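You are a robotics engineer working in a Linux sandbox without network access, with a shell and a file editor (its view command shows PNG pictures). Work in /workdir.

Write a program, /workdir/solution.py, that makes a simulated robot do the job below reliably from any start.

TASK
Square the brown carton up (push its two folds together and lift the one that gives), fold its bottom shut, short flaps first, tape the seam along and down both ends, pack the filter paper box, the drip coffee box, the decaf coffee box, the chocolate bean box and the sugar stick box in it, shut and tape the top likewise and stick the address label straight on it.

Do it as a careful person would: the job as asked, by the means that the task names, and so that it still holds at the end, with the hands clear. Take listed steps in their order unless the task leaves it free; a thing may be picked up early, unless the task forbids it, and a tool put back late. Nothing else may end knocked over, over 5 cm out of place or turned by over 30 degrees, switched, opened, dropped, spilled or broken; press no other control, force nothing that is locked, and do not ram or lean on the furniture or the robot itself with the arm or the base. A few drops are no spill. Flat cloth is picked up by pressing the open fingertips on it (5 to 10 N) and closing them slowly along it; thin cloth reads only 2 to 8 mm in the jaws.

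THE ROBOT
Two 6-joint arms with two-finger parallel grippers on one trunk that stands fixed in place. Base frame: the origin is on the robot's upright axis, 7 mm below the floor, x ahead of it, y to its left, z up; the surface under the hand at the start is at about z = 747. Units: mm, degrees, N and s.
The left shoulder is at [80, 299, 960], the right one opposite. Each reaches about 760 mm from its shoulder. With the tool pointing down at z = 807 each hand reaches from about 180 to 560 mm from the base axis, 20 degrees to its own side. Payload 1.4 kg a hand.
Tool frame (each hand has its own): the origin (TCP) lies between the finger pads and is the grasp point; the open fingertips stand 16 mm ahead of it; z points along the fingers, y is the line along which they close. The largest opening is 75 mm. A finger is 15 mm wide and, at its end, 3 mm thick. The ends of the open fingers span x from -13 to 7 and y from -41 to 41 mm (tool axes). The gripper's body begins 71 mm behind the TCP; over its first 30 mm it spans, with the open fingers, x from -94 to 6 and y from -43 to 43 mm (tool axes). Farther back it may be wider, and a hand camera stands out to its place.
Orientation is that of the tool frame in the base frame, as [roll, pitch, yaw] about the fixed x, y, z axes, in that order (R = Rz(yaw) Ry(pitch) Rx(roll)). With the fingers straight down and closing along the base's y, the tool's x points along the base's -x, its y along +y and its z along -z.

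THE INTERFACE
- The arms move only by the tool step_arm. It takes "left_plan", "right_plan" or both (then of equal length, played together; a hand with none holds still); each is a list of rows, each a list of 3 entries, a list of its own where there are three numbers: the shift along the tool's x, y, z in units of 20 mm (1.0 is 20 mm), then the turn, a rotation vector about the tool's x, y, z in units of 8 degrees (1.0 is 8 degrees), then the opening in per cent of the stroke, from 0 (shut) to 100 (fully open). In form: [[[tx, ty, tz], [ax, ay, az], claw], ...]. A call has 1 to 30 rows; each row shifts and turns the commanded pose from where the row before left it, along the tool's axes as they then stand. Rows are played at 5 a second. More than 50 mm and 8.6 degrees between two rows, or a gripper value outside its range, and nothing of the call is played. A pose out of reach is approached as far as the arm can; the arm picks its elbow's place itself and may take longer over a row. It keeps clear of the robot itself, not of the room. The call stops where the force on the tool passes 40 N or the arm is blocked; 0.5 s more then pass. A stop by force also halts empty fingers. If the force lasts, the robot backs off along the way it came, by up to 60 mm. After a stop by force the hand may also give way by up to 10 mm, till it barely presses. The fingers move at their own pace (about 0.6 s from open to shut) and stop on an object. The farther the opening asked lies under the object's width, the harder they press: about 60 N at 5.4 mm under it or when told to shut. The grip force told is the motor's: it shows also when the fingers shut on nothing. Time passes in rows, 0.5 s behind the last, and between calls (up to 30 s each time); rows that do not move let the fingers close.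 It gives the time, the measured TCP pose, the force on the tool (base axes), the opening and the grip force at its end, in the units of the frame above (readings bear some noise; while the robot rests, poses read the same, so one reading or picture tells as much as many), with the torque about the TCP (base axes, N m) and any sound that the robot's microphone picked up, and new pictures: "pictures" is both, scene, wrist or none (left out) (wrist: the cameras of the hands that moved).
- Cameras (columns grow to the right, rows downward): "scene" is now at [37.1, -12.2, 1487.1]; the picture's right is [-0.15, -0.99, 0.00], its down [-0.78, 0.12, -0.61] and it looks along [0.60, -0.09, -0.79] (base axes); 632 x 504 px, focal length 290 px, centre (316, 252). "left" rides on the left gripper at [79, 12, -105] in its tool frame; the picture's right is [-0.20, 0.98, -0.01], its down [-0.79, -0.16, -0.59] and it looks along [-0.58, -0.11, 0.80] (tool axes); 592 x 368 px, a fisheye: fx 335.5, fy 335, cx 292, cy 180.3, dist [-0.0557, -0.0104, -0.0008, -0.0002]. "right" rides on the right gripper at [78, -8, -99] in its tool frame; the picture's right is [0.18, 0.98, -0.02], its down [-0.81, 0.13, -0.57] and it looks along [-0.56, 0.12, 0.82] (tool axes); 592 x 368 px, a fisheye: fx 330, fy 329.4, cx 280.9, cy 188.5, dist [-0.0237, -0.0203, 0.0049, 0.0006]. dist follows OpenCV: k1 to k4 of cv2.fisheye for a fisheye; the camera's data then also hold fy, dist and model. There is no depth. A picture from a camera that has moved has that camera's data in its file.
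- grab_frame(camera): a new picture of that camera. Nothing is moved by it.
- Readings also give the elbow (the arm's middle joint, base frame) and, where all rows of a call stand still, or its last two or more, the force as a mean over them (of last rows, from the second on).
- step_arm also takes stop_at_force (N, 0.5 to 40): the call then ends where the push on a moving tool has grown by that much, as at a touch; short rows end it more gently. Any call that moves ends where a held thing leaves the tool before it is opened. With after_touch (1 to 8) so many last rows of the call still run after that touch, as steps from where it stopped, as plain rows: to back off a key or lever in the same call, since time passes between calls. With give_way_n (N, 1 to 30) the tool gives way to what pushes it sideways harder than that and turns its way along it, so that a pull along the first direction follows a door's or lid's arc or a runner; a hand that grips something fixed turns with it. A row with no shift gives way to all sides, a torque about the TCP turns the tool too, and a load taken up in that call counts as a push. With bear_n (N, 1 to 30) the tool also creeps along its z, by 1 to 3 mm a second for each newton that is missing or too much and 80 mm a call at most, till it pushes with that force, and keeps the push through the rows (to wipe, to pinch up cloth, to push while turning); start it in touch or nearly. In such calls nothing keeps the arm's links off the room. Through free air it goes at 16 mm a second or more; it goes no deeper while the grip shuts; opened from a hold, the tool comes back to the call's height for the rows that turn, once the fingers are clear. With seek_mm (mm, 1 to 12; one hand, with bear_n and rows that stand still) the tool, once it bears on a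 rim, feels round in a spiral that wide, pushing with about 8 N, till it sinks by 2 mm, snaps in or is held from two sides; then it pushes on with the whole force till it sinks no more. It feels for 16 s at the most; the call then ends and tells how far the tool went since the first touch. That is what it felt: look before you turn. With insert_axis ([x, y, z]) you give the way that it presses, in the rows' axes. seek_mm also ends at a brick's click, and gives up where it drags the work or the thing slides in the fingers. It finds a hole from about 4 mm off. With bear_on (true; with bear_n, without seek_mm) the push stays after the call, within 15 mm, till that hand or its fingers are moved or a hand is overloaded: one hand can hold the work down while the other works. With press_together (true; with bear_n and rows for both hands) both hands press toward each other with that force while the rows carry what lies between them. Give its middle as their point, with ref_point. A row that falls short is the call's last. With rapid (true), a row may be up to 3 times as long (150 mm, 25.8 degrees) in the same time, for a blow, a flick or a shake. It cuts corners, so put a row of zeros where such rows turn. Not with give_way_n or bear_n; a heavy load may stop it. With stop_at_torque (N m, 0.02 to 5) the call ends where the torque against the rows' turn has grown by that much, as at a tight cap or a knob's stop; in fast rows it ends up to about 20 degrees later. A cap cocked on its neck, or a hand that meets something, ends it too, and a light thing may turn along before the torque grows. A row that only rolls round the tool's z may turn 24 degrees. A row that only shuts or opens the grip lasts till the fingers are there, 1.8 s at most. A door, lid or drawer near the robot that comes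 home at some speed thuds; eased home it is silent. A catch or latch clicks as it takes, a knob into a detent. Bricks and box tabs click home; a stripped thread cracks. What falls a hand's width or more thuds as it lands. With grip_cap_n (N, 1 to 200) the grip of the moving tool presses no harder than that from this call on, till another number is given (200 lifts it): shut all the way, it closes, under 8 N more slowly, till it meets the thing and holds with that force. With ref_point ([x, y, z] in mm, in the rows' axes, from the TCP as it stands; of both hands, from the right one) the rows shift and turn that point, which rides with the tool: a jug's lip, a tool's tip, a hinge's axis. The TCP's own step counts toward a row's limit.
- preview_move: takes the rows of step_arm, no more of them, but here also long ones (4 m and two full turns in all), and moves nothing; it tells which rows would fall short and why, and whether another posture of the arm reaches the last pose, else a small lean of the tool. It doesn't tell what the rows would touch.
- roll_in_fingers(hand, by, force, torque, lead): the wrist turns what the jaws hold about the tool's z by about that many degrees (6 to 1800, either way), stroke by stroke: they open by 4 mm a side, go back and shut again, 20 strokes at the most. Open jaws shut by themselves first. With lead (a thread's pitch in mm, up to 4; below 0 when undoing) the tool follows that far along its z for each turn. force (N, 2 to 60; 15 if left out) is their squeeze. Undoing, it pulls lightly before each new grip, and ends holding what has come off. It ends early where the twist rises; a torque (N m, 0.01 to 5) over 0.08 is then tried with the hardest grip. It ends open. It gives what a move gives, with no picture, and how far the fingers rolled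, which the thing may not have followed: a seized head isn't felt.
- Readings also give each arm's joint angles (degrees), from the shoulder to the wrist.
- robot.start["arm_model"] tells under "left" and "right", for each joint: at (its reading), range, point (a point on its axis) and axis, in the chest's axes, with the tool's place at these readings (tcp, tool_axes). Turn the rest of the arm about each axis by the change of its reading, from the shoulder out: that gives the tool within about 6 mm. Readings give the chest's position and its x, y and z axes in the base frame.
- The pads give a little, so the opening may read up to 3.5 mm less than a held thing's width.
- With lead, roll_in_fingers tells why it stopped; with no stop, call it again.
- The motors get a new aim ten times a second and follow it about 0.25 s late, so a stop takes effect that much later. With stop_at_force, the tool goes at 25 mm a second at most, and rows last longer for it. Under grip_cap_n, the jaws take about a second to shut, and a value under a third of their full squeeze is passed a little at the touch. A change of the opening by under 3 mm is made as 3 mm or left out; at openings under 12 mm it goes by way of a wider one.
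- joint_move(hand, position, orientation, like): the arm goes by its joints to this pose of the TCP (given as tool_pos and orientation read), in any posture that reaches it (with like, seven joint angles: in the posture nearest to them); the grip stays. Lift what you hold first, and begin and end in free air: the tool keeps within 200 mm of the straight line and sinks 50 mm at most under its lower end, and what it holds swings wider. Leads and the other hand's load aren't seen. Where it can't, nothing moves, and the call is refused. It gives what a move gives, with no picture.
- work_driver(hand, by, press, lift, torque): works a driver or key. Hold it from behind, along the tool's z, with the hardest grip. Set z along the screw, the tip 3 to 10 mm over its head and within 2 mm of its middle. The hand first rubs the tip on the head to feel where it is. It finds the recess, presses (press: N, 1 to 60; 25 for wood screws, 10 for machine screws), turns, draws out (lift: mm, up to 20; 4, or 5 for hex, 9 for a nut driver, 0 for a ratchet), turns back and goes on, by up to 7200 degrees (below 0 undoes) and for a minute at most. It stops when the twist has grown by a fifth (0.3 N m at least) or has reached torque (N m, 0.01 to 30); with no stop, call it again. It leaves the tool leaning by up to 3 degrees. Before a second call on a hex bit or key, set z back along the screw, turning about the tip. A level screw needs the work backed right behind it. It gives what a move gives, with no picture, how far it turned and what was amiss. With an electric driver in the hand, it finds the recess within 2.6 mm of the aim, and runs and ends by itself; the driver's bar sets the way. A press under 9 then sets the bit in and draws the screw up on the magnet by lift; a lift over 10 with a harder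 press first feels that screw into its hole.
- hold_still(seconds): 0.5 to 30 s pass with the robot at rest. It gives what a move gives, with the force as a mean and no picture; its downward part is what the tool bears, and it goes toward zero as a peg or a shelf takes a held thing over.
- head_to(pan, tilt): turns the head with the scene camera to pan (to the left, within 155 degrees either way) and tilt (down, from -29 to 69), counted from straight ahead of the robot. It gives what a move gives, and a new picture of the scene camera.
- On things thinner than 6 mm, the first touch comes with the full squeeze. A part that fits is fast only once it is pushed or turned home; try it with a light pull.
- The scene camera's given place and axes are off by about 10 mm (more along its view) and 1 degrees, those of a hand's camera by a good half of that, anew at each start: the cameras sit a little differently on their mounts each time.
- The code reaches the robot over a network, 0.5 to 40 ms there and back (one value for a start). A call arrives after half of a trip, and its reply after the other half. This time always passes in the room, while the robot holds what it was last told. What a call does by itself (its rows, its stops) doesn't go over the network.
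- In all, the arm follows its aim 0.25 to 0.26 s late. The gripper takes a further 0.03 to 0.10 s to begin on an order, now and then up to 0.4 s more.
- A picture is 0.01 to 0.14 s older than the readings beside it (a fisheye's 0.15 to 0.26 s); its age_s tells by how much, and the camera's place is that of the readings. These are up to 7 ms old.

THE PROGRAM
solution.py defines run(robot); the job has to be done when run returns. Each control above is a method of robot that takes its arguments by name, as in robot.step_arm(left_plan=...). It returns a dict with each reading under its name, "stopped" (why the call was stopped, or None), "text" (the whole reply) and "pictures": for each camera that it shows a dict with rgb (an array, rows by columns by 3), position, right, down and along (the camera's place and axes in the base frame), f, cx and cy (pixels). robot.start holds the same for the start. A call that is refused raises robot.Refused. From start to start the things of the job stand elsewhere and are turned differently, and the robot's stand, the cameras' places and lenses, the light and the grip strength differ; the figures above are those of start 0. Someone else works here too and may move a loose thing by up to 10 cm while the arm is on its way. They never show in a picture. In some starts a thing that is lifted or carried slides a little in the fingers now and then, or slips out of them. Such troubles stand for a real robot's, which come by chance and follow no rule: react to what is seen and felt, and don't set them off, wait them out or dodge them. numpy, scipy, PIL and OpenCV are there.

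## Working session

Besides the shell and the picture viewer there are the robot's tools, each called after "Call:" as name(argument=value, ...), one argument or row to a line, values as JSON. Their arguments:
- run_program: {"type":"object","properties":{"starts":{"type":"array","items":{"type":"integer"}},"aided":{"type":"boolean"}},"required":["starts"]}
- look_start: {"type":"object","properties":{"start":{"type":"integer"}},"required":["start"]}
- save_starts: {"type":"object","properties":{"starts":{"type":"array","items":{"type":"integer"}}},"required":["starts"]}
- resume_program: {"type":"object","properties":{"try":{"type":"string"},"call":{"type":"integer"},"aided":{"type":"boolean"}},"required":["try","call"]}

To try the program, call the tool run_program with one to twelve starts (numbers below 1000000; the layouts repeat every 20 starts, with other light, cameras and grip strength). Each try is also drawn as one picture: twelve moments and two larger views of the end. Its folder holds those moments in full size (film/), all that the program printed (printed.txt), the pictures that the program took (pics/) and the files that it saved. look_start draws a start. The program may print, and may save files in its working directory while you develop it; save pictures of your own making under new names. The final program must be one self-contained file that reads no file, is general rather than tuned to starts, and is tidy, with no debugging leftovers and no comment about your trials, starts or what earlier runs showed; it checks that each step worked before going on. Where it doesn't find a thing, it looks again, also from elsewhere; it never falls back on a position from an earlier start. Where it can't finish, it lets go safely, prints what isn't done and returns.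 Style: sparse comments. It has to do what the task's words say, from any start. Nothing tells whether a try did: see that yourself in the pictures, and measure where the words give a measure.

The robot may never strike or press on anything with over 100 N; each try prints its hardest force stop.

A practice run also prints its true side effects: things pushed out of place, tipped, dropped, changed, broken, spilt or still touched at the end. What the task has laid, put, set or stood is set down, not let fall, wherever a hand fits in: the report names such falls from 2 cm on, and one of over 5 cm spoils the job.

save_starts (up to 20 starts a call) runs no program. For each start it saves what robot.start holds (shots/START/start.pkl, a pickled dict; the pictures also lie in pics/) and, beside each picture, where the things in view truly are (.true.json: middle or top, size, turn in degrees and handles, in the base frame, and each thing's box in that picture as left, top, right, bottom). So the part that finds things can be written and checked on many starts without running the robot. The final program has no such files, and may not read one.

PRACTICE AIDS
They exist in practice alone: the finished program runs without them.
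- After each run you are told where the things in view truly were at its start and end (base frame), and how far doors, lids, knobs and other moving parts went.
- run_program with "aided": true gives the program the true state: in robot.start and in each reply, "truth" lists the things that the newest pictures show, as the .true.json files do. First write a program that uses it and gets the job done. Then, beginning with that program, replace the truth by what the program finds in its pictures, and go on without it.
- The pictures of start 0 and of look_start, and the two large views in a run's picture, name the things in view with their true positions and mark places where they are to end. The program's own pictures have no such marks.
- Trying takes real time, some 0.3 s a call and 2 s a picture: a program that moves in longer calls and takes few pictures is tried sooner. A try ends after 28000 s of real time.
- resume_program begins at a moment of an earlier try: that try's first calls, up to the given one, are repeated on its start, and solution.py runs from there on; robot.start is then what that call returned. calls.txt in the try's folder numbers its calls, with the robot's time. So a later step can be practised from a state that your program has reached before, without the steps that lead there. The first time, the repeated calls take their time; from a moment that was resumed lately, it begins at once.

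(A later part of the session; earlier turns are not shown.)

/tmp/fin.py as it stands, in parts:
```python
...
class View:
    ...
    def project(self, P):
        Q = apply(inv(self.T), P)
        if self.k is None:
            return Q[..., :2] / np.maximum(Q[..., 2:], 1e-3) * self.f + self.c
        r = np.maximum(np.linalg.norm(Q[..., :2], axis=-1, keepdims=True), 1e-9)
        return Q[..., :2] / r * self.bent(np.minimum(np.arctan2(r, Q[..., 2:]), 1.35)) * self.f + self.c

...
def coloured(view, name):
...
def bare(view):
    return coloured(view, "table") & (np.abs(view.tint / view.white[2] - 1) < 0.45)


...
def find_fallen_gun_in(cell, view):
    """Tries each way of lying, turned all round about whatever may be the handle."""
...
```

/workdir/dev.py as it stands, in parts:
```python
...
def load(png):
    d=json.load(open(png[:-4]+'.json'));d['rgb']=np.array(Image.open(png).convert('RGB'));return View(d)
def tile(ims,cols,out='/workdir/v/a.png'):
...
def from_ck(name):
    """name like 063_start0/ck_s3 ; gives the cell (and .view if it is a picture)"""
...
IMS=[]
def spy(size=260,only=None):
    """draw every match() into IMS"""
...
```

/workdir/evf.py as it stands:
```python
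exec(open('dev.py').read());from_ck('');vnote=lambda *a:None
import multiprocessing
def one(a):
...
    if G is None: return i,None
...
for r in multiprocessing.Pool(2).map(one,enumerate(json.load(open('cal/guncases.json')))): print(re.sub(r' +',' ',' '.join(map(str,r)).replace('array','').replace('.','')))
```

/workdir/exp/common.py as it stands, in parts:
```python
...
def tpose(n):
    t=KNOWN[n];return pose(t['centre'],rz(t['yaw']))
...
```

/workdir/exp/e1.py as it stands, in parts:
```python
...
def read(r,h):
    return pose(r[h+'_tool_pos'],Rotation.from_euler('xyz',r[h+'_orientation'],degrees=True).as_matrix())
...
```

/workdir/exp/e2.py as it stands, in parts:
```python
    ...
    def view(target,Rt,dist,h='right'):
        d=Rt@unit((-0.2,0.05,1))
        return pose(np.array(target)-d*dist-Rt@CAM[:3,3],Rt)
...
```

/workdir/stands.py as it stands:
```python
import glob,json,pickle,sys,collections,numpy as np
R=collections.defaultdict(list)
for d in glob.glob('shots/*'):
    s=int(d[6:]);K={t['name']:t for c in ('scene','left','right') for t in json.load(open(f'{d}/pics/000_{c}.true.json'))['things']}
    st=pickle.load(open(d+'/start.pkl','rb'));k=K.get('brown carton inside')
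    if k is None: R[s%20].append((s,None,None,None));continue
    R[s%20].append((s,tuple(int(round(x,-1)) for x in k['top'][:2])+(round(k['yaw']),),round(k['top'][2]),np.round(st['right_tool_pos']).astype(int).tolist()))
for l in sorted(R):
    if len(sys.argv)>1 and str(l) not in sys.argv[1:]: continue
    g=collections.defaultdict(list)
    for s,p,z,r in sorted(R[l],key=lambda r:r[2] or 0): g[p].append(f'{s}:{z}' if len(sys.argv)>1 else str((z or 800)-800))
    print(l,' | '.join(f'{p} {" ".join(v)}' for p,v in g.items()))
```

```bash
cd /workdir; cat src/tape.py; T=1 W=200 ./lg 085 346 5 5 | head -70
```

```text
GUN_GRIPS = {"right": pose((-47, -18, 0), ry(-15) @ DOWN), "left": pose((-74, -18, 0), ry(-7))}
STEADY = 14.0
MEETING = pose((335, -12, 1190), rz(1) @ ry(14) @ rx(81))


def hold_gun(cell, hand, grip, name="gun"):
    cell.gun_grip = grip
    cell.hold(hand, name, moved(inv(grip), GUN_BALLS), GUN_WEIGHT, apply(inv(grip), GUN_MIDDLE))


def grip_gun(cell, hand, grip):
    cell.settle(hand)
    cell.grip(hand, 0, grip_cap_n=200)
    cell.dry_width = 22 + 7 * abs(grip[2, 1])
    if abs(cell.opening(hand) - 22 - 7 * abs(grip[2, 1])) > 5:
        note('opening', cell.opening(hand))
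        cell.grip(hand, np.clip(cell.opening(hand) + 15, 50, STROKE))
        cell.back_off(hand)
        raise Trouble("the %s hand missed the tape gun's handle" % hand)


def drawn_back(T, by):
    return raised(T, by) if T[2, 2] < -0.8 else T @ pose((0, 0, -by))


def about_handle(angle):
    return pose((0, -18, 0), rx(angle)) @ pose((0, 18, 0))


def gun_ease(cell, hand, G, grip, cant=0):
    """A hand that leans to the side by cant tips the gun so far as it shuts on the handle."""
    balls, solids, T = hand_balls(45), cell.solids("gun", "table"), G @ about_handle(cant) @ grip
    plate = Solids([Block(G @ pose((0, -5, -28)), (96, 58, 3))]).room(moved(T, np.vstack([hand_balls(55), hand_balls(22)])))
    near = min(plate - 3, Solids(cell.blocks["table"]).room(moved(T, balls)), Solids(gun_blocks(G)[1:]).room(moved(T, balls)) + 7)
    return min(15, ease(hand, T, balls, solids), ease(hand, drawn_back(T, 70), balls, solids), 10 + 3 * near) - abs(cant) / 5


def pick_gun(cell, hand, G, grip, cant, name="gun"):
    cell.travel(hand, drawn_back(G @ about_handle(cant) @ grip, 70), 45 + 10 * abs(grip[2, 1]), dwell=1)
    view = cell.look(hand)
    found = find_handle_in(cell, view, G) if cell.gun_out else find_gun_in(cell, view, G)
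    there = alike(G, found, 35 if cell.gun_out else 12)
    confirm(cell, "tape gun", G, there)
    note('  gun hover', found is not None and (inv(G) @ found)[:3, 3].round())
    T = cell.taken_at = within_reach(hand, [A @ about_handle(cant) @ grip for A in (found if there else G, G)])
    cell.move({hand: [within_reach(hand, [drawn_back(T, 45), cell.aim(hand)]), T]}, speed=60)
    grip_gun(cell, hand, grip)
    hold_gun(cell, hand, grip, name)
    cell.gun_out = True
    del cell.blocks["gun"]
    cell.go(hand, best_of([raised(T, z) for z in (100, 70, 40)], lambda A: solve_arm(hand, A)[1], 1), speed=60)


def shift_gun(cell, G):
    """Takes a fallen gun by the upper side of its handle, and lays it flat where a hand can take it in its usual way."""
    upper, others, plans = max((rx(a) for a in range(0, 360, 90)), key=lambda R: G[2, :3] @ R[:, 2]), cell.solids("gun", "table"), []
    outline = np.vstack([b.balls(70) for b in gun_blocks(np.eye(4))])
    low, high = (-110, -65, -1, -32, -35, 260, -450, -200), (-52, 65, 1, 32, 35, 640, 500, 200)

    def grip(v):
        return pose((v[0], -18, 0), upper @ ry(v[1]) @ rz(180 * (v[2] > 0)) @ DOWN)

    def laid(v, flat):
        L = spot(cell, *v[5:]) @ flat @ about_handle(v[4])
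        return raised(L, cell.table - moved(L, outline)[:, 2].min())

    for hand, (taker, flat) in itertools.product(HANDS, zip(("right", "left"), GUN_RESTS)):
        def taking(v):
            return gun_ease(cell, hand, G, grip(v), v[3]) + (v[0] + 52) / 8

        def score(v):
            L, later = laid(v, flat), gun_ease(cell, taker, spot(cell, *v[5:]) @ flat, GUN_GRIPS[taker])
            room = min(others.room(moved(L, outline)) - 20, cell.inland(L[:3, 3]) - 70, 10 - abs(v[4]) / 8)
            return min(room, taking(v), *(gun_ease(cell, hand, raised(L, z), grip(v)) for z in (0, 50))) + (later + taking(v)) / 20

        value, first = search(taking, low[:4], high[:4], 14, 100)
        if value > -5 and upper[:, 2] @ flat[2, :3] > -0.5:
            cant = 20 * np.cross(upper[:, 2], flat[2, :3])[0]
            places = itertools.product((340, 420, 500, 580), range(-350, 400, 100), range(-180, 180, 30))
            value, v = search(score, low, high, 11, 100, [(*first, cant, *place) for place in places])
            note('  gun plan', hand, taker, round(value), v.round())
            plans.append((value, hand, laid(v, flat), v))
    value, hand, L, v = max(plans, key=lambda plan: plan[0], default=[-99] * 4)
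    if value < -12:
        raise Trouble("the tape gun lies where no hand can take it")
    pick_gun(cell, hand, G, grip(v), v[3], "fallen gun")
    set_gun_down(cell, hand, L, 50, 62)


def take_gun(cell):
    """Gets the gun into one of the hands, in that hand's usual way."""
    for _ in range(4):
        cell.rest()
        G = see_gun(cell)
        value, hand, cant = max((gun_ease(cell, h, G, GUN_GRIPS[h], a), h, a) for h in HANDS for a in (0, -10, 10, -20, 20))
        note('  gun', G[:3, 3].round(), round(heading(G)), G[2, :3].round(1), hand, round(value), cant)
        if value > -8:
            return pick_gun(cell, hand, G, GUN_GRIPS[hand], cant)
        shift_gun(cell, G)
    raise Trouble("the tape gun does not come to lie well")


def pass_gun(cell, giver, taker):
    cell.travel(giver, MEETING @ cell.gun_grip, speed=120)
    cell.settle(giver)
    cell.travel(taker, MEETING @ GUN_GRIPS[taker] @ pose((0, 0, -75)), 45)
    G = see_held_gun(cell, giver)
    apart = side(taker) * (inv(G) @ cell.at(giver) - GUN_GRIPS[taker])[0, 3]
    grip = pose((side(taker) * min(0, apart - 23), 0, 0)) @ GUN_GRIPS[taker]
    cell.go(taker, G @ grip @ pose((0, 0, -45)), speed=100)
    cell.go(taker, G @ grip, speed=40)
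    grip_gun(cell, taker, grip)
    cell.hold(giver)
    hold_gun(cell, taker, grip)
    cell.move({h: cell.aim(h) for h in HANDS}, dwell=1)
    cell.grip(giver, 45)
    cell.go(giver, pose(-70 * side(giver) * G[:3, 2]) @ cell.aim(giver), speed=60)
    hold_gun(cell, taker, inv(see_held_gun(cell, taker)) @ cell.at(taker))
    cell.rest(giver)


def set_gun_down(cell, hand, G, height, width):
    T = G @ cell.gun_grip
    cell.travel(hand, raised(T, height), speed=120)
    cell.go(hand, raised(T, 12), speed=60)
    cell.settle(hand)
    cell.move({hand: [T, Goal(T, push=-5 * UP, at=cell.arms[hand].load[1])]}, speed=30, dwell=2)
    cell.hold(hand)
    cell.go(hand, T)
    cell.grip(hand, width)
    cell.blocks["gun"] = gun_blocks(G)
    cell.go(hand, drawn_back(T, 70), speed=80)


def return_gun(cell):
    homes = [cell.gun_home @ pose((x, 0, 0)) for x in (0, 10, 20, 30)]
    set_gun_down(cell, "right", best_of(homes, lambda G: ease("right", G @ cell.gun_grip, PALM, Solids(TRUNK)), 12), 90, 45)
    cell.gun_out = False


class Roller:
    """Leads the tape gun's roller over the carton; s runs along the seam from its middle, z up from the lid."""

    def __init__(self, cell, grip):
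        self.cell, self.grip, self.seam = cell, grip, cell.carton.rim @ pose((0, 0, 0), rz(-90))
        self.nose = apply(inv(grip), ROLLER)
        self.drag, self.found, self.lag, self.aside, self.skew = np.zeros(3), np.zeros(3), 0.0, 0.0, 0.0

    def point(self, s, z, lean):
        """The wrist sags under the gun without reading so, which draws a low roller toward the robot."""
        return vec(s, self.aside + 7 * math.cos(math.radians(lean)), z)

    def tool(self, s, z, lean):
        R = rz(np.interp(lean, (40, 60), (0, self.skew))) @ ry(lean) @ axes((0, 1, 0), x=-UP)
        return self.seam @ pose(self.point(s, z, lean), R) @ pose(-ROLLER) @ self.grip

    def goal(self, s, z, lean, push):
        return Goal(self.tool(s, z, lean), push=self.seam[:3, :3] @ push, at=self.nose)

    def lead(self, s, z, lean, press=(0, 0, 0), within=4):
        """Presses as asked, wherever the board proves to be; the other ways it adds pull till the roller is there."""
        free, T = np.equal(press, 0), self.tool(s, z, lean)
        self.drag[self.drag * press < 0], self.found[free] = 0, 0
        J = jacobian("left", solve_arm("left", T)[0])
        J = self.seam[:3, :3].T @ (J[:3] + np.cross(J[3:].T, T[:3, :3] @ self.nose / 1000).T)
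        give, ways = np.linalg.eigh((1000 * J / np.degrees(STIFFNESS) @ J.T)[np.ix_(free, free)])
        for _ in range(6):
            aim = self.point(s, z, lean) + self.found
            self.drag[~free], self.drag[free] = np.clip(self.drag[~free], -2, 2), ways @ np.clip(self.drag[free] @ ways, -4, 4)
            self.cell.move({"left": self.goal(aim[0], aim[2], lean, press + self.drag)}, speed=40, dwell=1)
            error = aim - apply(inv(self.seam) @ self.cell.at("left"), self.nose)
            note('>', round(s), round(z), *-error.round().astype(int), 'd', *self.drag.round(1), 'f', round(self.found.sum()), 'p', round(np.sum(press), 1), 'r', self.cell.heard.count('rip'))
            self.found[~free] -= error[~free]
            if np.abs(self.found).max() > 24:
                break
            if np.abs(error[free]).max() >= within:
                self.drag[free] += ways @ np.clip(0.8 * error[free] @ ways / (give + 1.5), -1.2, 1.2)
            elif np.abs(error[~free]).sum() < 3:
                return
        if np.abs(error).max() > within + 8 or np.abs(self.found).max() > 24:
            raise Trouble("the tape gun's roller has lost its way on the carton")

    def lay(self, stops, press, back=3, first=0, last=3):
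        """Rolls along these stops till the tape is heard to run, with no snap on the stretches from first to last.

        Half way down a wall the strip from the carton's other end may begin, and a snap there is no fault."""
        heard, stops, press = self.cell.heard, np.array(stops, float), vec(*press)
        for share, aside in ((1, 0), (1.25, 6), (1.4, -12), (1.6, 6)):
            if aside:
                self.aside += aside
                stops[0, :2] += back * unit(stops[0, :2] - stops[1, :2])
                self.lead(*(stops[0, :2] - 6 * unit(press)[::2]), stops[0, 2], within=7)
            marks = [len(heard)]
            for stop in stops:
                self.lead(*stop, share * press, 6 if abs(stop[0]) > 80 else 10)
                marks.append(len(heard))
            if heard[marks[0]:].count("rip") >= 2 and "snap" not in heard[marks[first]:marks[last]]:
                return
            first = max(first, 1)
        raise Trouble("the tape does not take on the carton")


def steadying_hold(cell, roller):
    """The gun's lean and skew at the last wall, and where the right fingertips can bear on the lid across the left arm."""
    end, balls, options = LONG / 2 + ROLLER_RADIUS, np.vstack([hand_balls(22), moved(inv(roller.grip), GUN_BALLS)]), []

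    def stance(lean, skew):
        roller.skew = skew
        goals = [roller.goal(end + ds, z, lean, (f, 0, 0)) for ds, z, f in ((-21, 14, 0), (5, 14, 0), (0, -14, -5), (3, -52, -5))]
        return min(ease("left", g.T, balls, cell.solids("carton", "gun")) for g in goals), skew, goals

    for lean in range(60, 86, 5):
        value, skew, goals = best_of((stance(lean, skew) for skew in (0, -2, -4, -6)), lambda found: found[0], 15)
        if value > 8:
            real = [arm_balls("left", solve_arm("left", g.T)[0], balls[24:], whole=True) for g in goals]
            told = [cell.told_balls("left", g) for g in goals]
            options.append(((lean, skew), 3 * value, Solids([], np.vstack(real)), Solids([], np.vstack(told))))
    if not options:
        raise Trouble("the left arm cannot tape the carton where it stands")
    rim, fist = cell.carton.rim, hand_balls(0)
    lid = Solids([Block(raised(rim, -50), (WIDE, LONG, 100))])

    def plan(v):
        return options[min(int(v[0]), len(options) - 1)], rim @ tip((v[1], v[2], 0), slant(*v[3:]))

    def score(v):
        (_, value, real, told), T = plan(v)
        q, margin = solve_arm("right", T)
        if margin < 0:
            return margin - 100
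        return min(value, 10 * margin, 10 * lid.room(moved(T, fist[16:])),
                   real.room(arm_balls("right", q, fist, whole=True)) + 15,
                   *(told.room(cell.told_balls("right", Goal(T, push=-f * UP))) for f in (0, STEADY)))

    seeds = [(i + 0.5, -28, -28, 45, tilt, 15) for i in range(len(options)) for tilt in (25, 32, 40)]
    value, v = search(score, (0, -60, -80, -40, 0, -180), (len(options), 60, 90, 140, 70, 180), 50, 1200, seeds)
    note('steady', round(value), '%d%d' % plan(v)[0][0], v)
    if value < 28:
        raise Trouble("the arms cannot tape the carton where it stands")
    return (*plan(v)[0][0], plan(v)[1])


def hold_lid(cell, y, z, width, force=0):
    return Goal(cell.carton.rim @ tip((1 + force / 2.5, y, z), rz(-11) @ ry(-2) @ axes(rx(50) @ -UP, x=(0, -1, 0))), width, -force * UP)


def start_tape(cell, roller):
    """Lays the tape up the first wall and onto the lid, while the right hand holds the flaps shut."""
    end, top = LONG / 2 + ROLLER_RADIUS, ROLLER_RADIUS
    cell.travel("left", roller.tool(-end - 35, -52, 5), speed=120)
    cell.travel("right", hold_lid(cell, -40, 70, 70).T, 70)
    confirm_carton(cell)
    cell.move({"right": [hold_lid(cell, -40, *a) for a in ((40, 70), (25, 62, 8), (15, 55, 11), (3, 48, 18))]},
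              speed=30, dwell=3)
    show(cell, 'held')
    shut = gap(cell.at("right"), cell.aim("right"))[0] < 24
    cell.carton.flaps[cell.carton.turns // 2] = (90, 90) if shut else (60, 25)
    set_carton(cell, cell.carton)
    try:
        if not shut:
            raise Trouble("the long flaps do not go down under the hand")
        for attempt in range(3):
            if attempt:
                roller.lead(-70, top + 12, 16, within=14)
                roller.lead(-end - 10, top + 10, 10, within=8)
            roller.lead(-end - 8, -52, 5)
            roller.lay([(-end, z, 5) for z in (-52, -33, -12)], (4.5, 0, 0), first=2)
            roller.lag = 0.6 * roller.found[0]
            cell.heard.clear()
            roller.lead(-end - 2, -5, 8, within=10)
            roller.lead(-end - 1, top + 8, 12, within=6)
            roller.lead(roller.lag - 88, top + 8, 16, within=14)
            roller.lay([(s, top, 16) for s in (roller.lag - 98, -72, -50)], -7.5 * UP)
            if cell.heard[0] != "snap":
                break
    except Trouble:
        z = apply(inv(roller.seam) @ cell.aim("left"), roller.nose)[2]
        cell.move({"left": [cell.aim("left"), roller.tool(-end - 30, z + 20, 10), roller.tool(-end - 100, z + 60, 10)]}, speed=60)
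        raise
    finally:
        cell.move({"right": [hold_lid(cell, y, z, 48) for y, z in ((-40, 3), (-50, 15), (-110, 45))]}, speed=50)
    cell.rest("right")


def run_tape(cell):
    roller, end, top = Roller(cell, cell.gun_grip), LONG / 2 + ROLLER_RADIUS, ROLLER_RADIUS
    lean, roller.skew, steady = steadying_hold(cell, roller)
    start_tape(cell, roller)
    roller.lay([(s, top, angle) for s, angle in ((-45, 20), (-15, 26), (20, 32))], -7.5 * UP, 15)
    roller.lay([(s, top, 36) for s in (35, 70, 101 + roller.lag)], -7.5 * UP, 15)
    roller.lead(97, top + 8, 40, within=10)
    roller.lead(102, top + 8, lean, within=8)
    cell.travel("right", raised(steady, 20), 0, speed=120)
    cell.move({"right": [steady, Goal(steady, push=-STEADY * UP)]}, speed=30, dwell=2)
    roller.lead(end + 7, top + 4, lean, within=6)
    roller.lead(end + 7, -11 - roller.lag / 2, lean, within=4)
    roller.lay([(end, z, lean) for z in (-12 - roller.lag / 2, -35, -56)], (-4.5, 0, 0), last=2)
    note(len(cell.heard)); show(cell, 'wall')
    roller.lead(end + 6, -48, lean, within=8)
    cell.move({"right": [steady, raised(steady, 20)]}, speed=50)
    cell.rest("right")
    cell.move({"left": [roller.tool(end + 30, -40, 45), roller.tool(end + 60, -35, 10), roller.tool(end + 110, 0, 10)]},
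              speed=60)


def seam_is_taped(cell):
    """Tape is much deeper in colour than the board beside it."""
    rim, view = see_carton(cell).rim, cell.look()
    lines = apply(rim, np.array([[(x, y, 0) for y in range(-96, 97, 6)] for x in (0, -50, 50)]))
    depth = view.sample(lines, np.abs(chroma(view)[0] - view.white[0]))
    return np.mean(depth[0] > 1.7 * np.median(depth[1:])) > 0.95
STEP 5 tape the bottom call 248 t 490 17:16 cpu 85
carton@249 1 [457 116] 10 off [-6 5] 2 shear 0 [90 55] err [-3 -2] -1
moved t=508 l[467 232 890] e[-3 -2 -3] F[-1 3 0] o0 r[481 -25 892] e[4 -2 1] F[2 -4 -1] o0 C[408 102 857] y-90 t90 bbf=52 bw=88 fbf=52 lbf=98 rbf=100 
>let go t=511 l[473 257 891] e[1 1 -1] F[-1 -2 1] o0 r[476 -46 887] e[0 -1 -3] F[1 1 -1] o0 C[408 104 857] y-91 t90 bbf=52 fbf=52 lbf=98 rbf=100 
carton@264 1 [483 98] 0 off [4 -6] 3 shear 0 [90 55] err [-2 -1] 1
 gun [503 -136 757] -11 [0 0 1] right 15 0
 gun hover [-1 -1 0]
 held [2.3 -6 -2.5 -1.5 -1.3 -2] 0.95
 held [-1.5 -2 2.8 -2.6 1.6 -1.7] 0.99
steady 41 85-4 [5.7 -18.8 -28.8 44.1 40 28.4]
held t=580 l[488 269 1070] e[0 -2 1] F[-1 0 -5] o22 r[483 42 913] e[-5 -4 -6] F[-1 -1 20] o48 C[408 105 857] y-91 t90 bbf=90 bw=88 fbf=91 lbf=98 rbf=100 
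> -134 -52 2 3 4 d 0.0 0.0 0.0 f 0 p 0 r 0
> -126 -52 4 3 4 d 0.0 0.0 0.0 f 0 p 4.5 r 0
> -126 -52 0 3 3 d 0.0 0.0 0.0 f 4 p 4.5 r 0
> -126 -33 0 -1 0 d 0.0 0.0 0.0 f 4 p 4.5 r 0
> -126 -12 0 -2 -1 d 0.0 0.0 0.0 f 4 p 4.5 r 0
 !call 301 stopped in row 7 (left hand): the held thing left the tool; the commanded pose is now the heard: thud
TROUBLE stopped in row 7 (left hand): the held thing left the tool tape_seam:2786 run_tape:2175 start_tape:2154 lay:2079
 RESYNC right (np.float64(116.8622287340315), np.float64(23.500022380964577))
carton@309 1 [483 96] 0 off [0 -2] 0 shear 0 [90 90] err [-2 1] 2
 gun [599 508 761] -93 [0 0 -1] left -130 20
 gun plan left left 7 [-75 19 1 31 2 402 317 -182]
 gun hover [0 -7 0]
 gun [588 188 777] -51 [0.4 -0.9 0] left -116 0
 gun plan left right 8 [-86 -33 -1 -9 -25 581 -176 -49]
 gun plan left left 1 [-101 -24 -1 -9 14 485 -157 15]
 gun hover [0 0 -20]
opening 0.0
TROUBLE the left hand missed the tape gun's handle free_hands:2814 take_gun:1986 shift_gun:1973 pick_gun:1934
carton@340 1 [483 92] -2 off [0 -4] -1 shear 0 [90 90] err [-2 -1] 0
 gun [331 -645 799] 168 [0.6 -0.8 0] right -212 -20
 gun plan right right 7 [-78 28 1 23 -31 597 -232 -65]
 gun plan right left 1 [-65 29 1 17 24 352 378 164]
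TROUBLE the tape gun is not where it was free_hands:2814 take_gun:1986 shift_gun:1973 pick_gun:1930
carton@349 1 [483 93] -2 off [1 1] 0 shear 0 [90 90] err [-2 0] 0
 gun [419 -631 838] 128 [0.9 -0.4 0] right -187 10
TROUBLE the tape gun lies where no hand can take it free_hands:2814 take_gun:1986 shift_gun:1972
carton@355 1 [483 93] -2 off [0 -1] -1 shear 0 [90 90] err [-2 -1] 0
 gun [415 -636 836] 117 [0.9 -0.4 0] right -182 20
TROUBLE the tape gun lies where no hand can take it free_hands:2814 take_gun:1986 shift_gun:1972
carton@361 1 [483 93] -2 off [0 0] 0 shear 0 [90 90] err [-2 0] 0
 gun [419 -634 823] 129 [0.8 0.6 0] right -188 0
TROUBLE the tape gun lies where no hand can take it free_hands:2814 take_gun:1986 shift_gun:1972
GAVE UP
```

```bash
cd /workdir && python3 vw.py 085_start346 from=305; cat > t1.py <<'E'
exec(open('dev.py').read())
c=from_ck('085_start346/ck_v'+sys.argv[1])
spy(200,1)
G=find_fallen_gun_in(c,c.view);print(G[:3,3],tpose('red tape gun')[:3,3])
im=c.view.rgb.copy();m=im.copy();m[coloured(c.view,'red')]=(255,0,255)
tile([im[60:300],m[60:300]],1,'v/b.png');tile(IMS,6)
b=Image.open('v/b.png');a=Image.open('v/a.png');o=Image.new('RGB',(max(a.width,b.width),a.height+b.height));o.paste(b,(0,0));o.paste(a,(0,b.height));o.save('v/a.png')
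E
python3 t1.py 327 2>&1 | tail
```

```text
309 310 312l 329 331l 340 341 342 344 346r 349 350 351 353 355 356 357 359 361 362 363 365
Traceback (most recent call last):
  File "/workdir/t1.py", line 2, in <module>
    c=from_ck('085_start346/ck_v'+sys.argv[1])
  File "<string>", line 68, in from_ck
  File "<string>", line 64, in resumed
FileNotFoundError: [Errno 2] No such file or directory: '/workdir/runs/085_start346/ck_v327.pkl'
```

```bash
cd /workdir && python3 t1.py 329 2>&1 | tail
```

```text
  fallen [487. 334. 757.] 0 [ 29.   0. -20.  -4.] 0.21 77
  fallen [363. 320. 814.] 48 [ 8.  6. -5.  3.] -0.34 -161
  fallen [440. 273. 780.] -60 [26. 20. -6. -3.] 0.07 -96
  fallen [484. 324. 769.] -24 [ 54. -10. -30.   5.] -0.05 -200
  fallen [ 426. -562.  757.] 84 [-131.   79.   14.  -51.] 0.0 0
  fallen [ 444. -562.  757.] 96 [-12.   0.  -9.   5.] -0.64 -414
  fallen [ 340. -494.  814.] 120 [ 2. 31.  1.  7.] -0.79 -630
  fallen [ 405. -563.  780.] 108 [-112.   26.   11.   -2.] -0.05 -39
  fallen [ 416. -581.  769.] 108 [-66.  31.  13.  -5.] -0.1 -49
[587.8 188.2 776.9] [422. 309. 758.]
```

View /workdir/v/a.png

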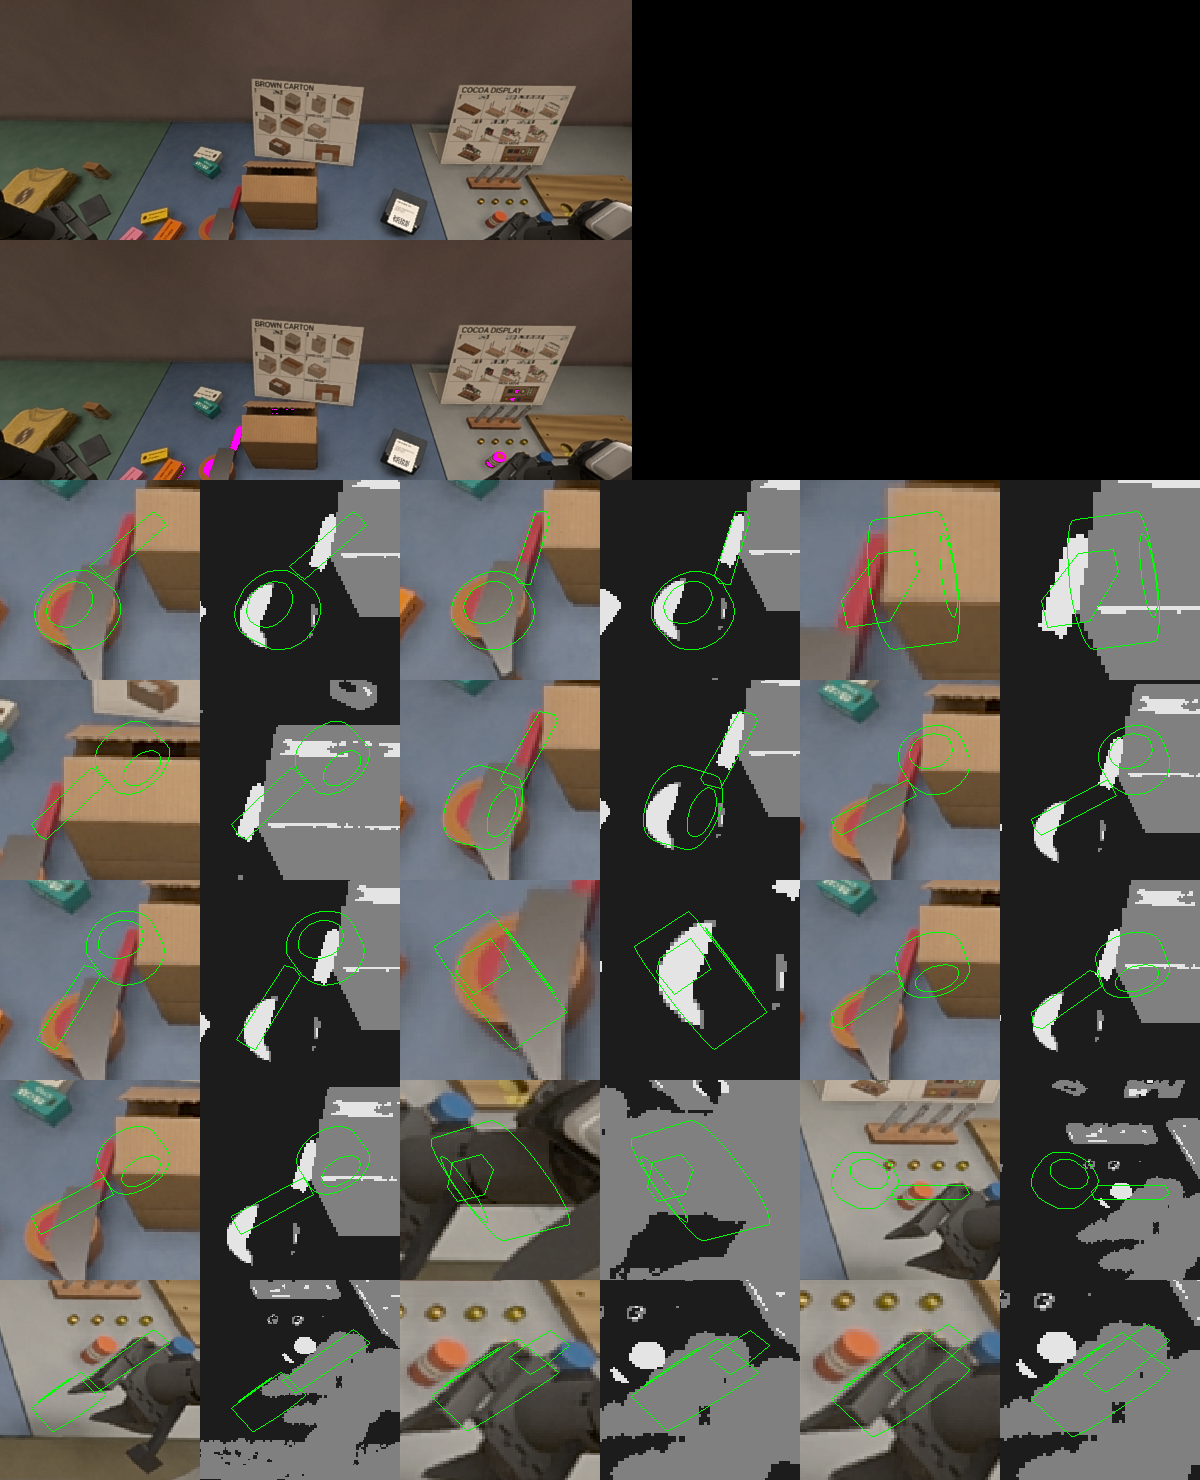

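```bash
cd /workdir && python3 t1.py 329 2>&1 | head -4; python3 t1.py 341 2>&1 | head -3; cat src/things.py | sed -n 60,113p; cat evf.py; cat mkg.py | head -40
```

```text
  fallen [433. 315. 757.] 144 [-2.  4. -9. 10.] -0.43 -646
  fallen [426. 296. 757.] 180 [ 9. -3. -4. -1.] 0.31 290
  fallen [464. 252. 814.] 36 [ -1.  -9. -27.  -7.] 0.42 176
  fallen [597. 258. 780.] -12 [ 24. -15. -39.   2.] 0.59 226
  fallen [435. 313. 757.] 156 [ -6.  10. -18.   9.] -0.49 -794
  fallen [435. 312. 757.] 180 [12. -3.  6. -2.] 0.25 231
  fallen [476. 257. 814.] 24 [  0. -27. -28.   1.] 0.19 26
    def lid(self):
        """The faces that look upward."""
        parts, end = self.parts(), self.turns // 2
        if self.turns % 2:
            return parts[3 + 4 * end:5 + 4 * end] * int(self.flaps[end, 1] > 40)
        corners = np.vstack(parts)
        return [corners[corners[:, 2] > corners[:, 2].max() - 5]]


ROLLER, ROLLER_RADIUS = vec(140, -47, 0), 12.0
GUN_WEIGHT, GUN_MIDDLE = 4.6, vec(18, -3, -5)
GUN_BALLS = np.array([[x, -18, 0, 18] for x in range(-140, -20, 25)]
                     + [[31 + 35 * math.cos(a), 12 + 35 * math.sin(a), 0, 32] for a in np.arange(0, 6.28, 0.8)]
                     + [[110, -30, 0, 28], [140, -47, 15, 14], [140, -47, -15, 14]], float)
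GUN_PLATE = np.array([[x, y, -28] for x, y in ((-42, 23), (70, 23), (146, -50), (138, -56), (-41, -34))], float)
# How it can lie on the table: hub up, plate up, and three ways on edge.
GUN_RESTS = [pose((0, 0, z), ry(pitch) @ rx(roll))
             for z, pitch, roll in ((29, 0, 0), (29, 0, 180), (86, 48, -90), (52, -23, -90), (41, -5, 90))]


def gun_blocks(G):
    parts = ((-90, -18, -5), (135, 24, 40)), ((31, 8, 0), (112, 112, 58)), ((115, -35, 0), (80, 50, 58))
    return [Block(G @ pose(middle), size) for middle, size in parts]


BOXES = {"filter paper box": vec(100, 55, 28), "drip coffee box": vec(95, 52, 40), "decaf coffee box": vec(95, 52, 40),
         "chocolate bean box": vec(75, 48, 34), "sugar stick box": vec(85, 40, 30)}
WAYS_UP = np.array([(0, 1, 2), (0, 2, 1), (1, 2, 0)])
LABEL, FEEDER = vec(100, 76, 0), vec(118, 120, 75)
RING = np.array([[math.cos(a), math.sin(a), 0] for a in np.linspace(0, 2 * math.pi, 24, endpoint=False)])


def gun_parts(G, view):
    """The red handle, the red face of the hub that shows in this view, and the roll."""
    face = math.copysign(27, apply(inv(G), view.T[:3, 3])[2])
    roll = np.vstack([55 * RING + (32, 11, z) for z in (-25, 25)])
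    return [Block(G @ pose((-88, -18, 0)), (129, 18.5, 27)).corners(), apply(G, 35.5 * RING + (32, 11, face)), apply(G, roll)]


def gun_screen(G, view):
    rim = np.vstack(np.linspace(GUN_PLATE, np.roll(GUN_PLATE, 1, 0), 6))
    return [apply(G, rim)] * int(apply(inv(G), view.T[:3, 3])[2] < -30)


def flat_block(flat):
    return Block(flat @ pose((0, -75, 5)), (253, 372, 10))


def sheet_block(foot):
    return Block(foot @ pose((0, 0, 0), ry(28)) @ pose((2, 0, 148)), (4, 420, 297))


def feeder_blocks(label):
    return [Block(label @ pose((33, 0, -FEEDER[2] / 2)), FEEDER), Block(label, LABEL + (0, 0, 4))]
exec(open('dev.py').read());from_ck('');vnote=lambda *a:None
def one(a):
    i,(r,a,b,p,yaw,tilt)=a;c=from_ck(f"{r}/ck_v{a+os.path.exists(f"runs/{r}/ck_v{a+1}.pkl")}");G=find_fallen_gun_in(c,c.view)
    if G is None: return i,None
    h=from_ck(f'{r}/ck_v{b}');t=KNOWN['red tape gun'];H=find_handle_in(h,h.view,G)
    return i,tilt,(G[:3,3]-p).round(),round(wrap(heading(G)-yaw,360)),'|',H is not None and (round((rz(-t["yaw"])@(apply(H,vec(-65,0,0))-t["centre"]))[1]),round(wrap(heading(H)-t['yaw'],360)))
for r in multiprocessing.Pool(2).map(one,enumerate(json.load(open('cal/guncases.json')))): print(re.sub(r' +',' ',' '.join(map(str,r)).replace('array','').replace('.','')))
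# fallen gun cases: scene view at rest followed by a hand view
exec(open('/workdir/dev.py').read());from_ck('')
out=[]
for d in sorted(glob.glob('runs/07[89]_*')+glob.glob('runs/08?_*')+glob.glob('runs/09?_*')):
    last=None;cur=None
    for n in sorted(int(f.split('_v')[1][:-4]) for f in glob.glob(d+'/ck_v*.pkl')):
        KNOWN.clear();c=from_ck(f'{d[5:]}/ck_v{n}')
        if any(c.holding.values()) or 'red tape gun' not in KNOWN or c.gun_home is None or not c.gun_out: continue
        t=KNOWN['red tape gun'];key=np.array(t['centre'])
        if np.linalg.norm(key-c.gun_home[:3,3])<25: continue
        if c.view.camera=='scene':
            if last is None or np.linalg.norm(key-last)>15: last=key;cur=[d[5:],n,None,t['centre'],t['yaw'],t['tilt']];out.append(cur)
        elif cur and cur[2] is None: cur[2]=n
for o in out: print(o)
json.dump(out,open('cal/guncases.json','w'))
```

```bash
cd /workdir && python3 mkg.py | wc -l; cat > t2.py <<'E'
exec(open('dev.py').read());from_ck('')
ims=[]
for i,(r,a,b,p,yaw,tilt) in enumerate(json.load(open('cal/guncases.json'))):
    c=from_ck(f"{r}/ck_v{a+os.path.exists(f'runs/{r}/ck_v{a+1}.pkl')}");v=c.view
    u=v.project(np.array([p],float))[0];k=2.0;S=170
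    A=np.array([[k,0,S/2-u[0]*k],[0,k,S/2-u[1]*k]])
    m=np.full_like(v.rgb,70);m[bare(v)]=0;m[coloured(v,'carton')]=(150,150,150);m[coloured(v,'roll')]=(255,200,0);m[coloured(v,'red')]=(255,0,0)
    a_=cv2.warpAffine((255*(v.rgb/255.)**0.7).astype(np.uint8),A,(S,S));cv2.putText(a_,str(i),(2,12),0,0.45,(255,255,0))
    ims.append(np.hstack([a_[10:-10,25:-25] if 0 else a_,cv2.warpAffine(m,A,(S,S),flags=cv2.INTER_NEAREST)]))
    print(i,r[:3],r[9:],a,np.round(p).astype(int),round(yaw),round(tilt),end=' ; ')
tile(ims,4)
E
python3 t2.py
```

```text
42
0 081 19 326 [411 458 790] -83 21 ; 1 081 19 348 [ 377 -144  779] -1 0 ; 2 081 19 796 [489 574 779] -80 0 ; 3 081 220 359 [ 439 -173  786] 43 90 ; 4 081 220 401 [ 545 -258  769] -81 3 ; 5 081 233 428 [466 -45 903] 89 90 ; 6 081 233 440 [437  59 790] -57 90 ; 7 081 233 452 [497  37 790] -67 90 ; 8 081 233 487 [339 -53 770] 30 0 ; 9 081 241 349 [ 482 -162  789] 75 90 ; 10 081 248 835 [506 544 795] -104 90 ; 11 081 248 840 [440 585 775] -128 0 ; 12 081 262 338 [462  58 826] -76 90 ; 13 081 263 982 [583 421 775] -68 175 ; 14 081 263 987 [636 444 774] -61 176 ; 15 081 266 361 [330 -26 776] -16 0 ; 16 081 266 389 [ 338 -149  776] -61 0 ; 17 081 266 846 [ 417 -157  796] -1 90 ; 18 081 266 887 [581 400 777] 36 178 ; 19 081 266 897 [606 445 774] 8 176 ; 20 081 266 916 [337 378 774] 60 176 ; 21 081 267 298 [284 593 795] -55 90 ; 22 081 270 353 [559  -5 768] -96 176 ; 23 081 270 369 [577  25 768] -101 175 ; 24 081 270 374 [554 -11 768] -91 176 ; 25 081 270 385 [582  16 768] -102 174 ; 26 081 270 406 [325 -60 769] -148 180 ; 27 081 274 565 [609  36 765] -119 176 ; 28 081 274 575 [626  32 765] -122 175 ; 29 081 5 328 [ 536 -285  766] -36 0 ; 30 081 5 466 [ 532 -153  766] -61 0 ; 31 083 315 972 [554 -99 775] -13 0 ; 32 083 602 317 [ 319 -133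  770] 5 0 ; 33 083 602 339 [362 -66 770] 20 0 ; 34 083 602 803 [517 -95 782] 38 156 ; 35 083 604 361 [ 449 -116  765] -76 0 ; 36 083 607 831 [355 -31 772] -25 90 ; 37 083 607 875 [577 -47 759] 2 0 ; 38 083 613 278 [ 469 -128  792] 29 90 ; 39 083 613 296 [ 470 -141  782] -1 9 ; 40 085 346 309 [ 477  262 1034] 127 96 ; 41 085 346 329 [422 309 758] 177 176 ; 
```

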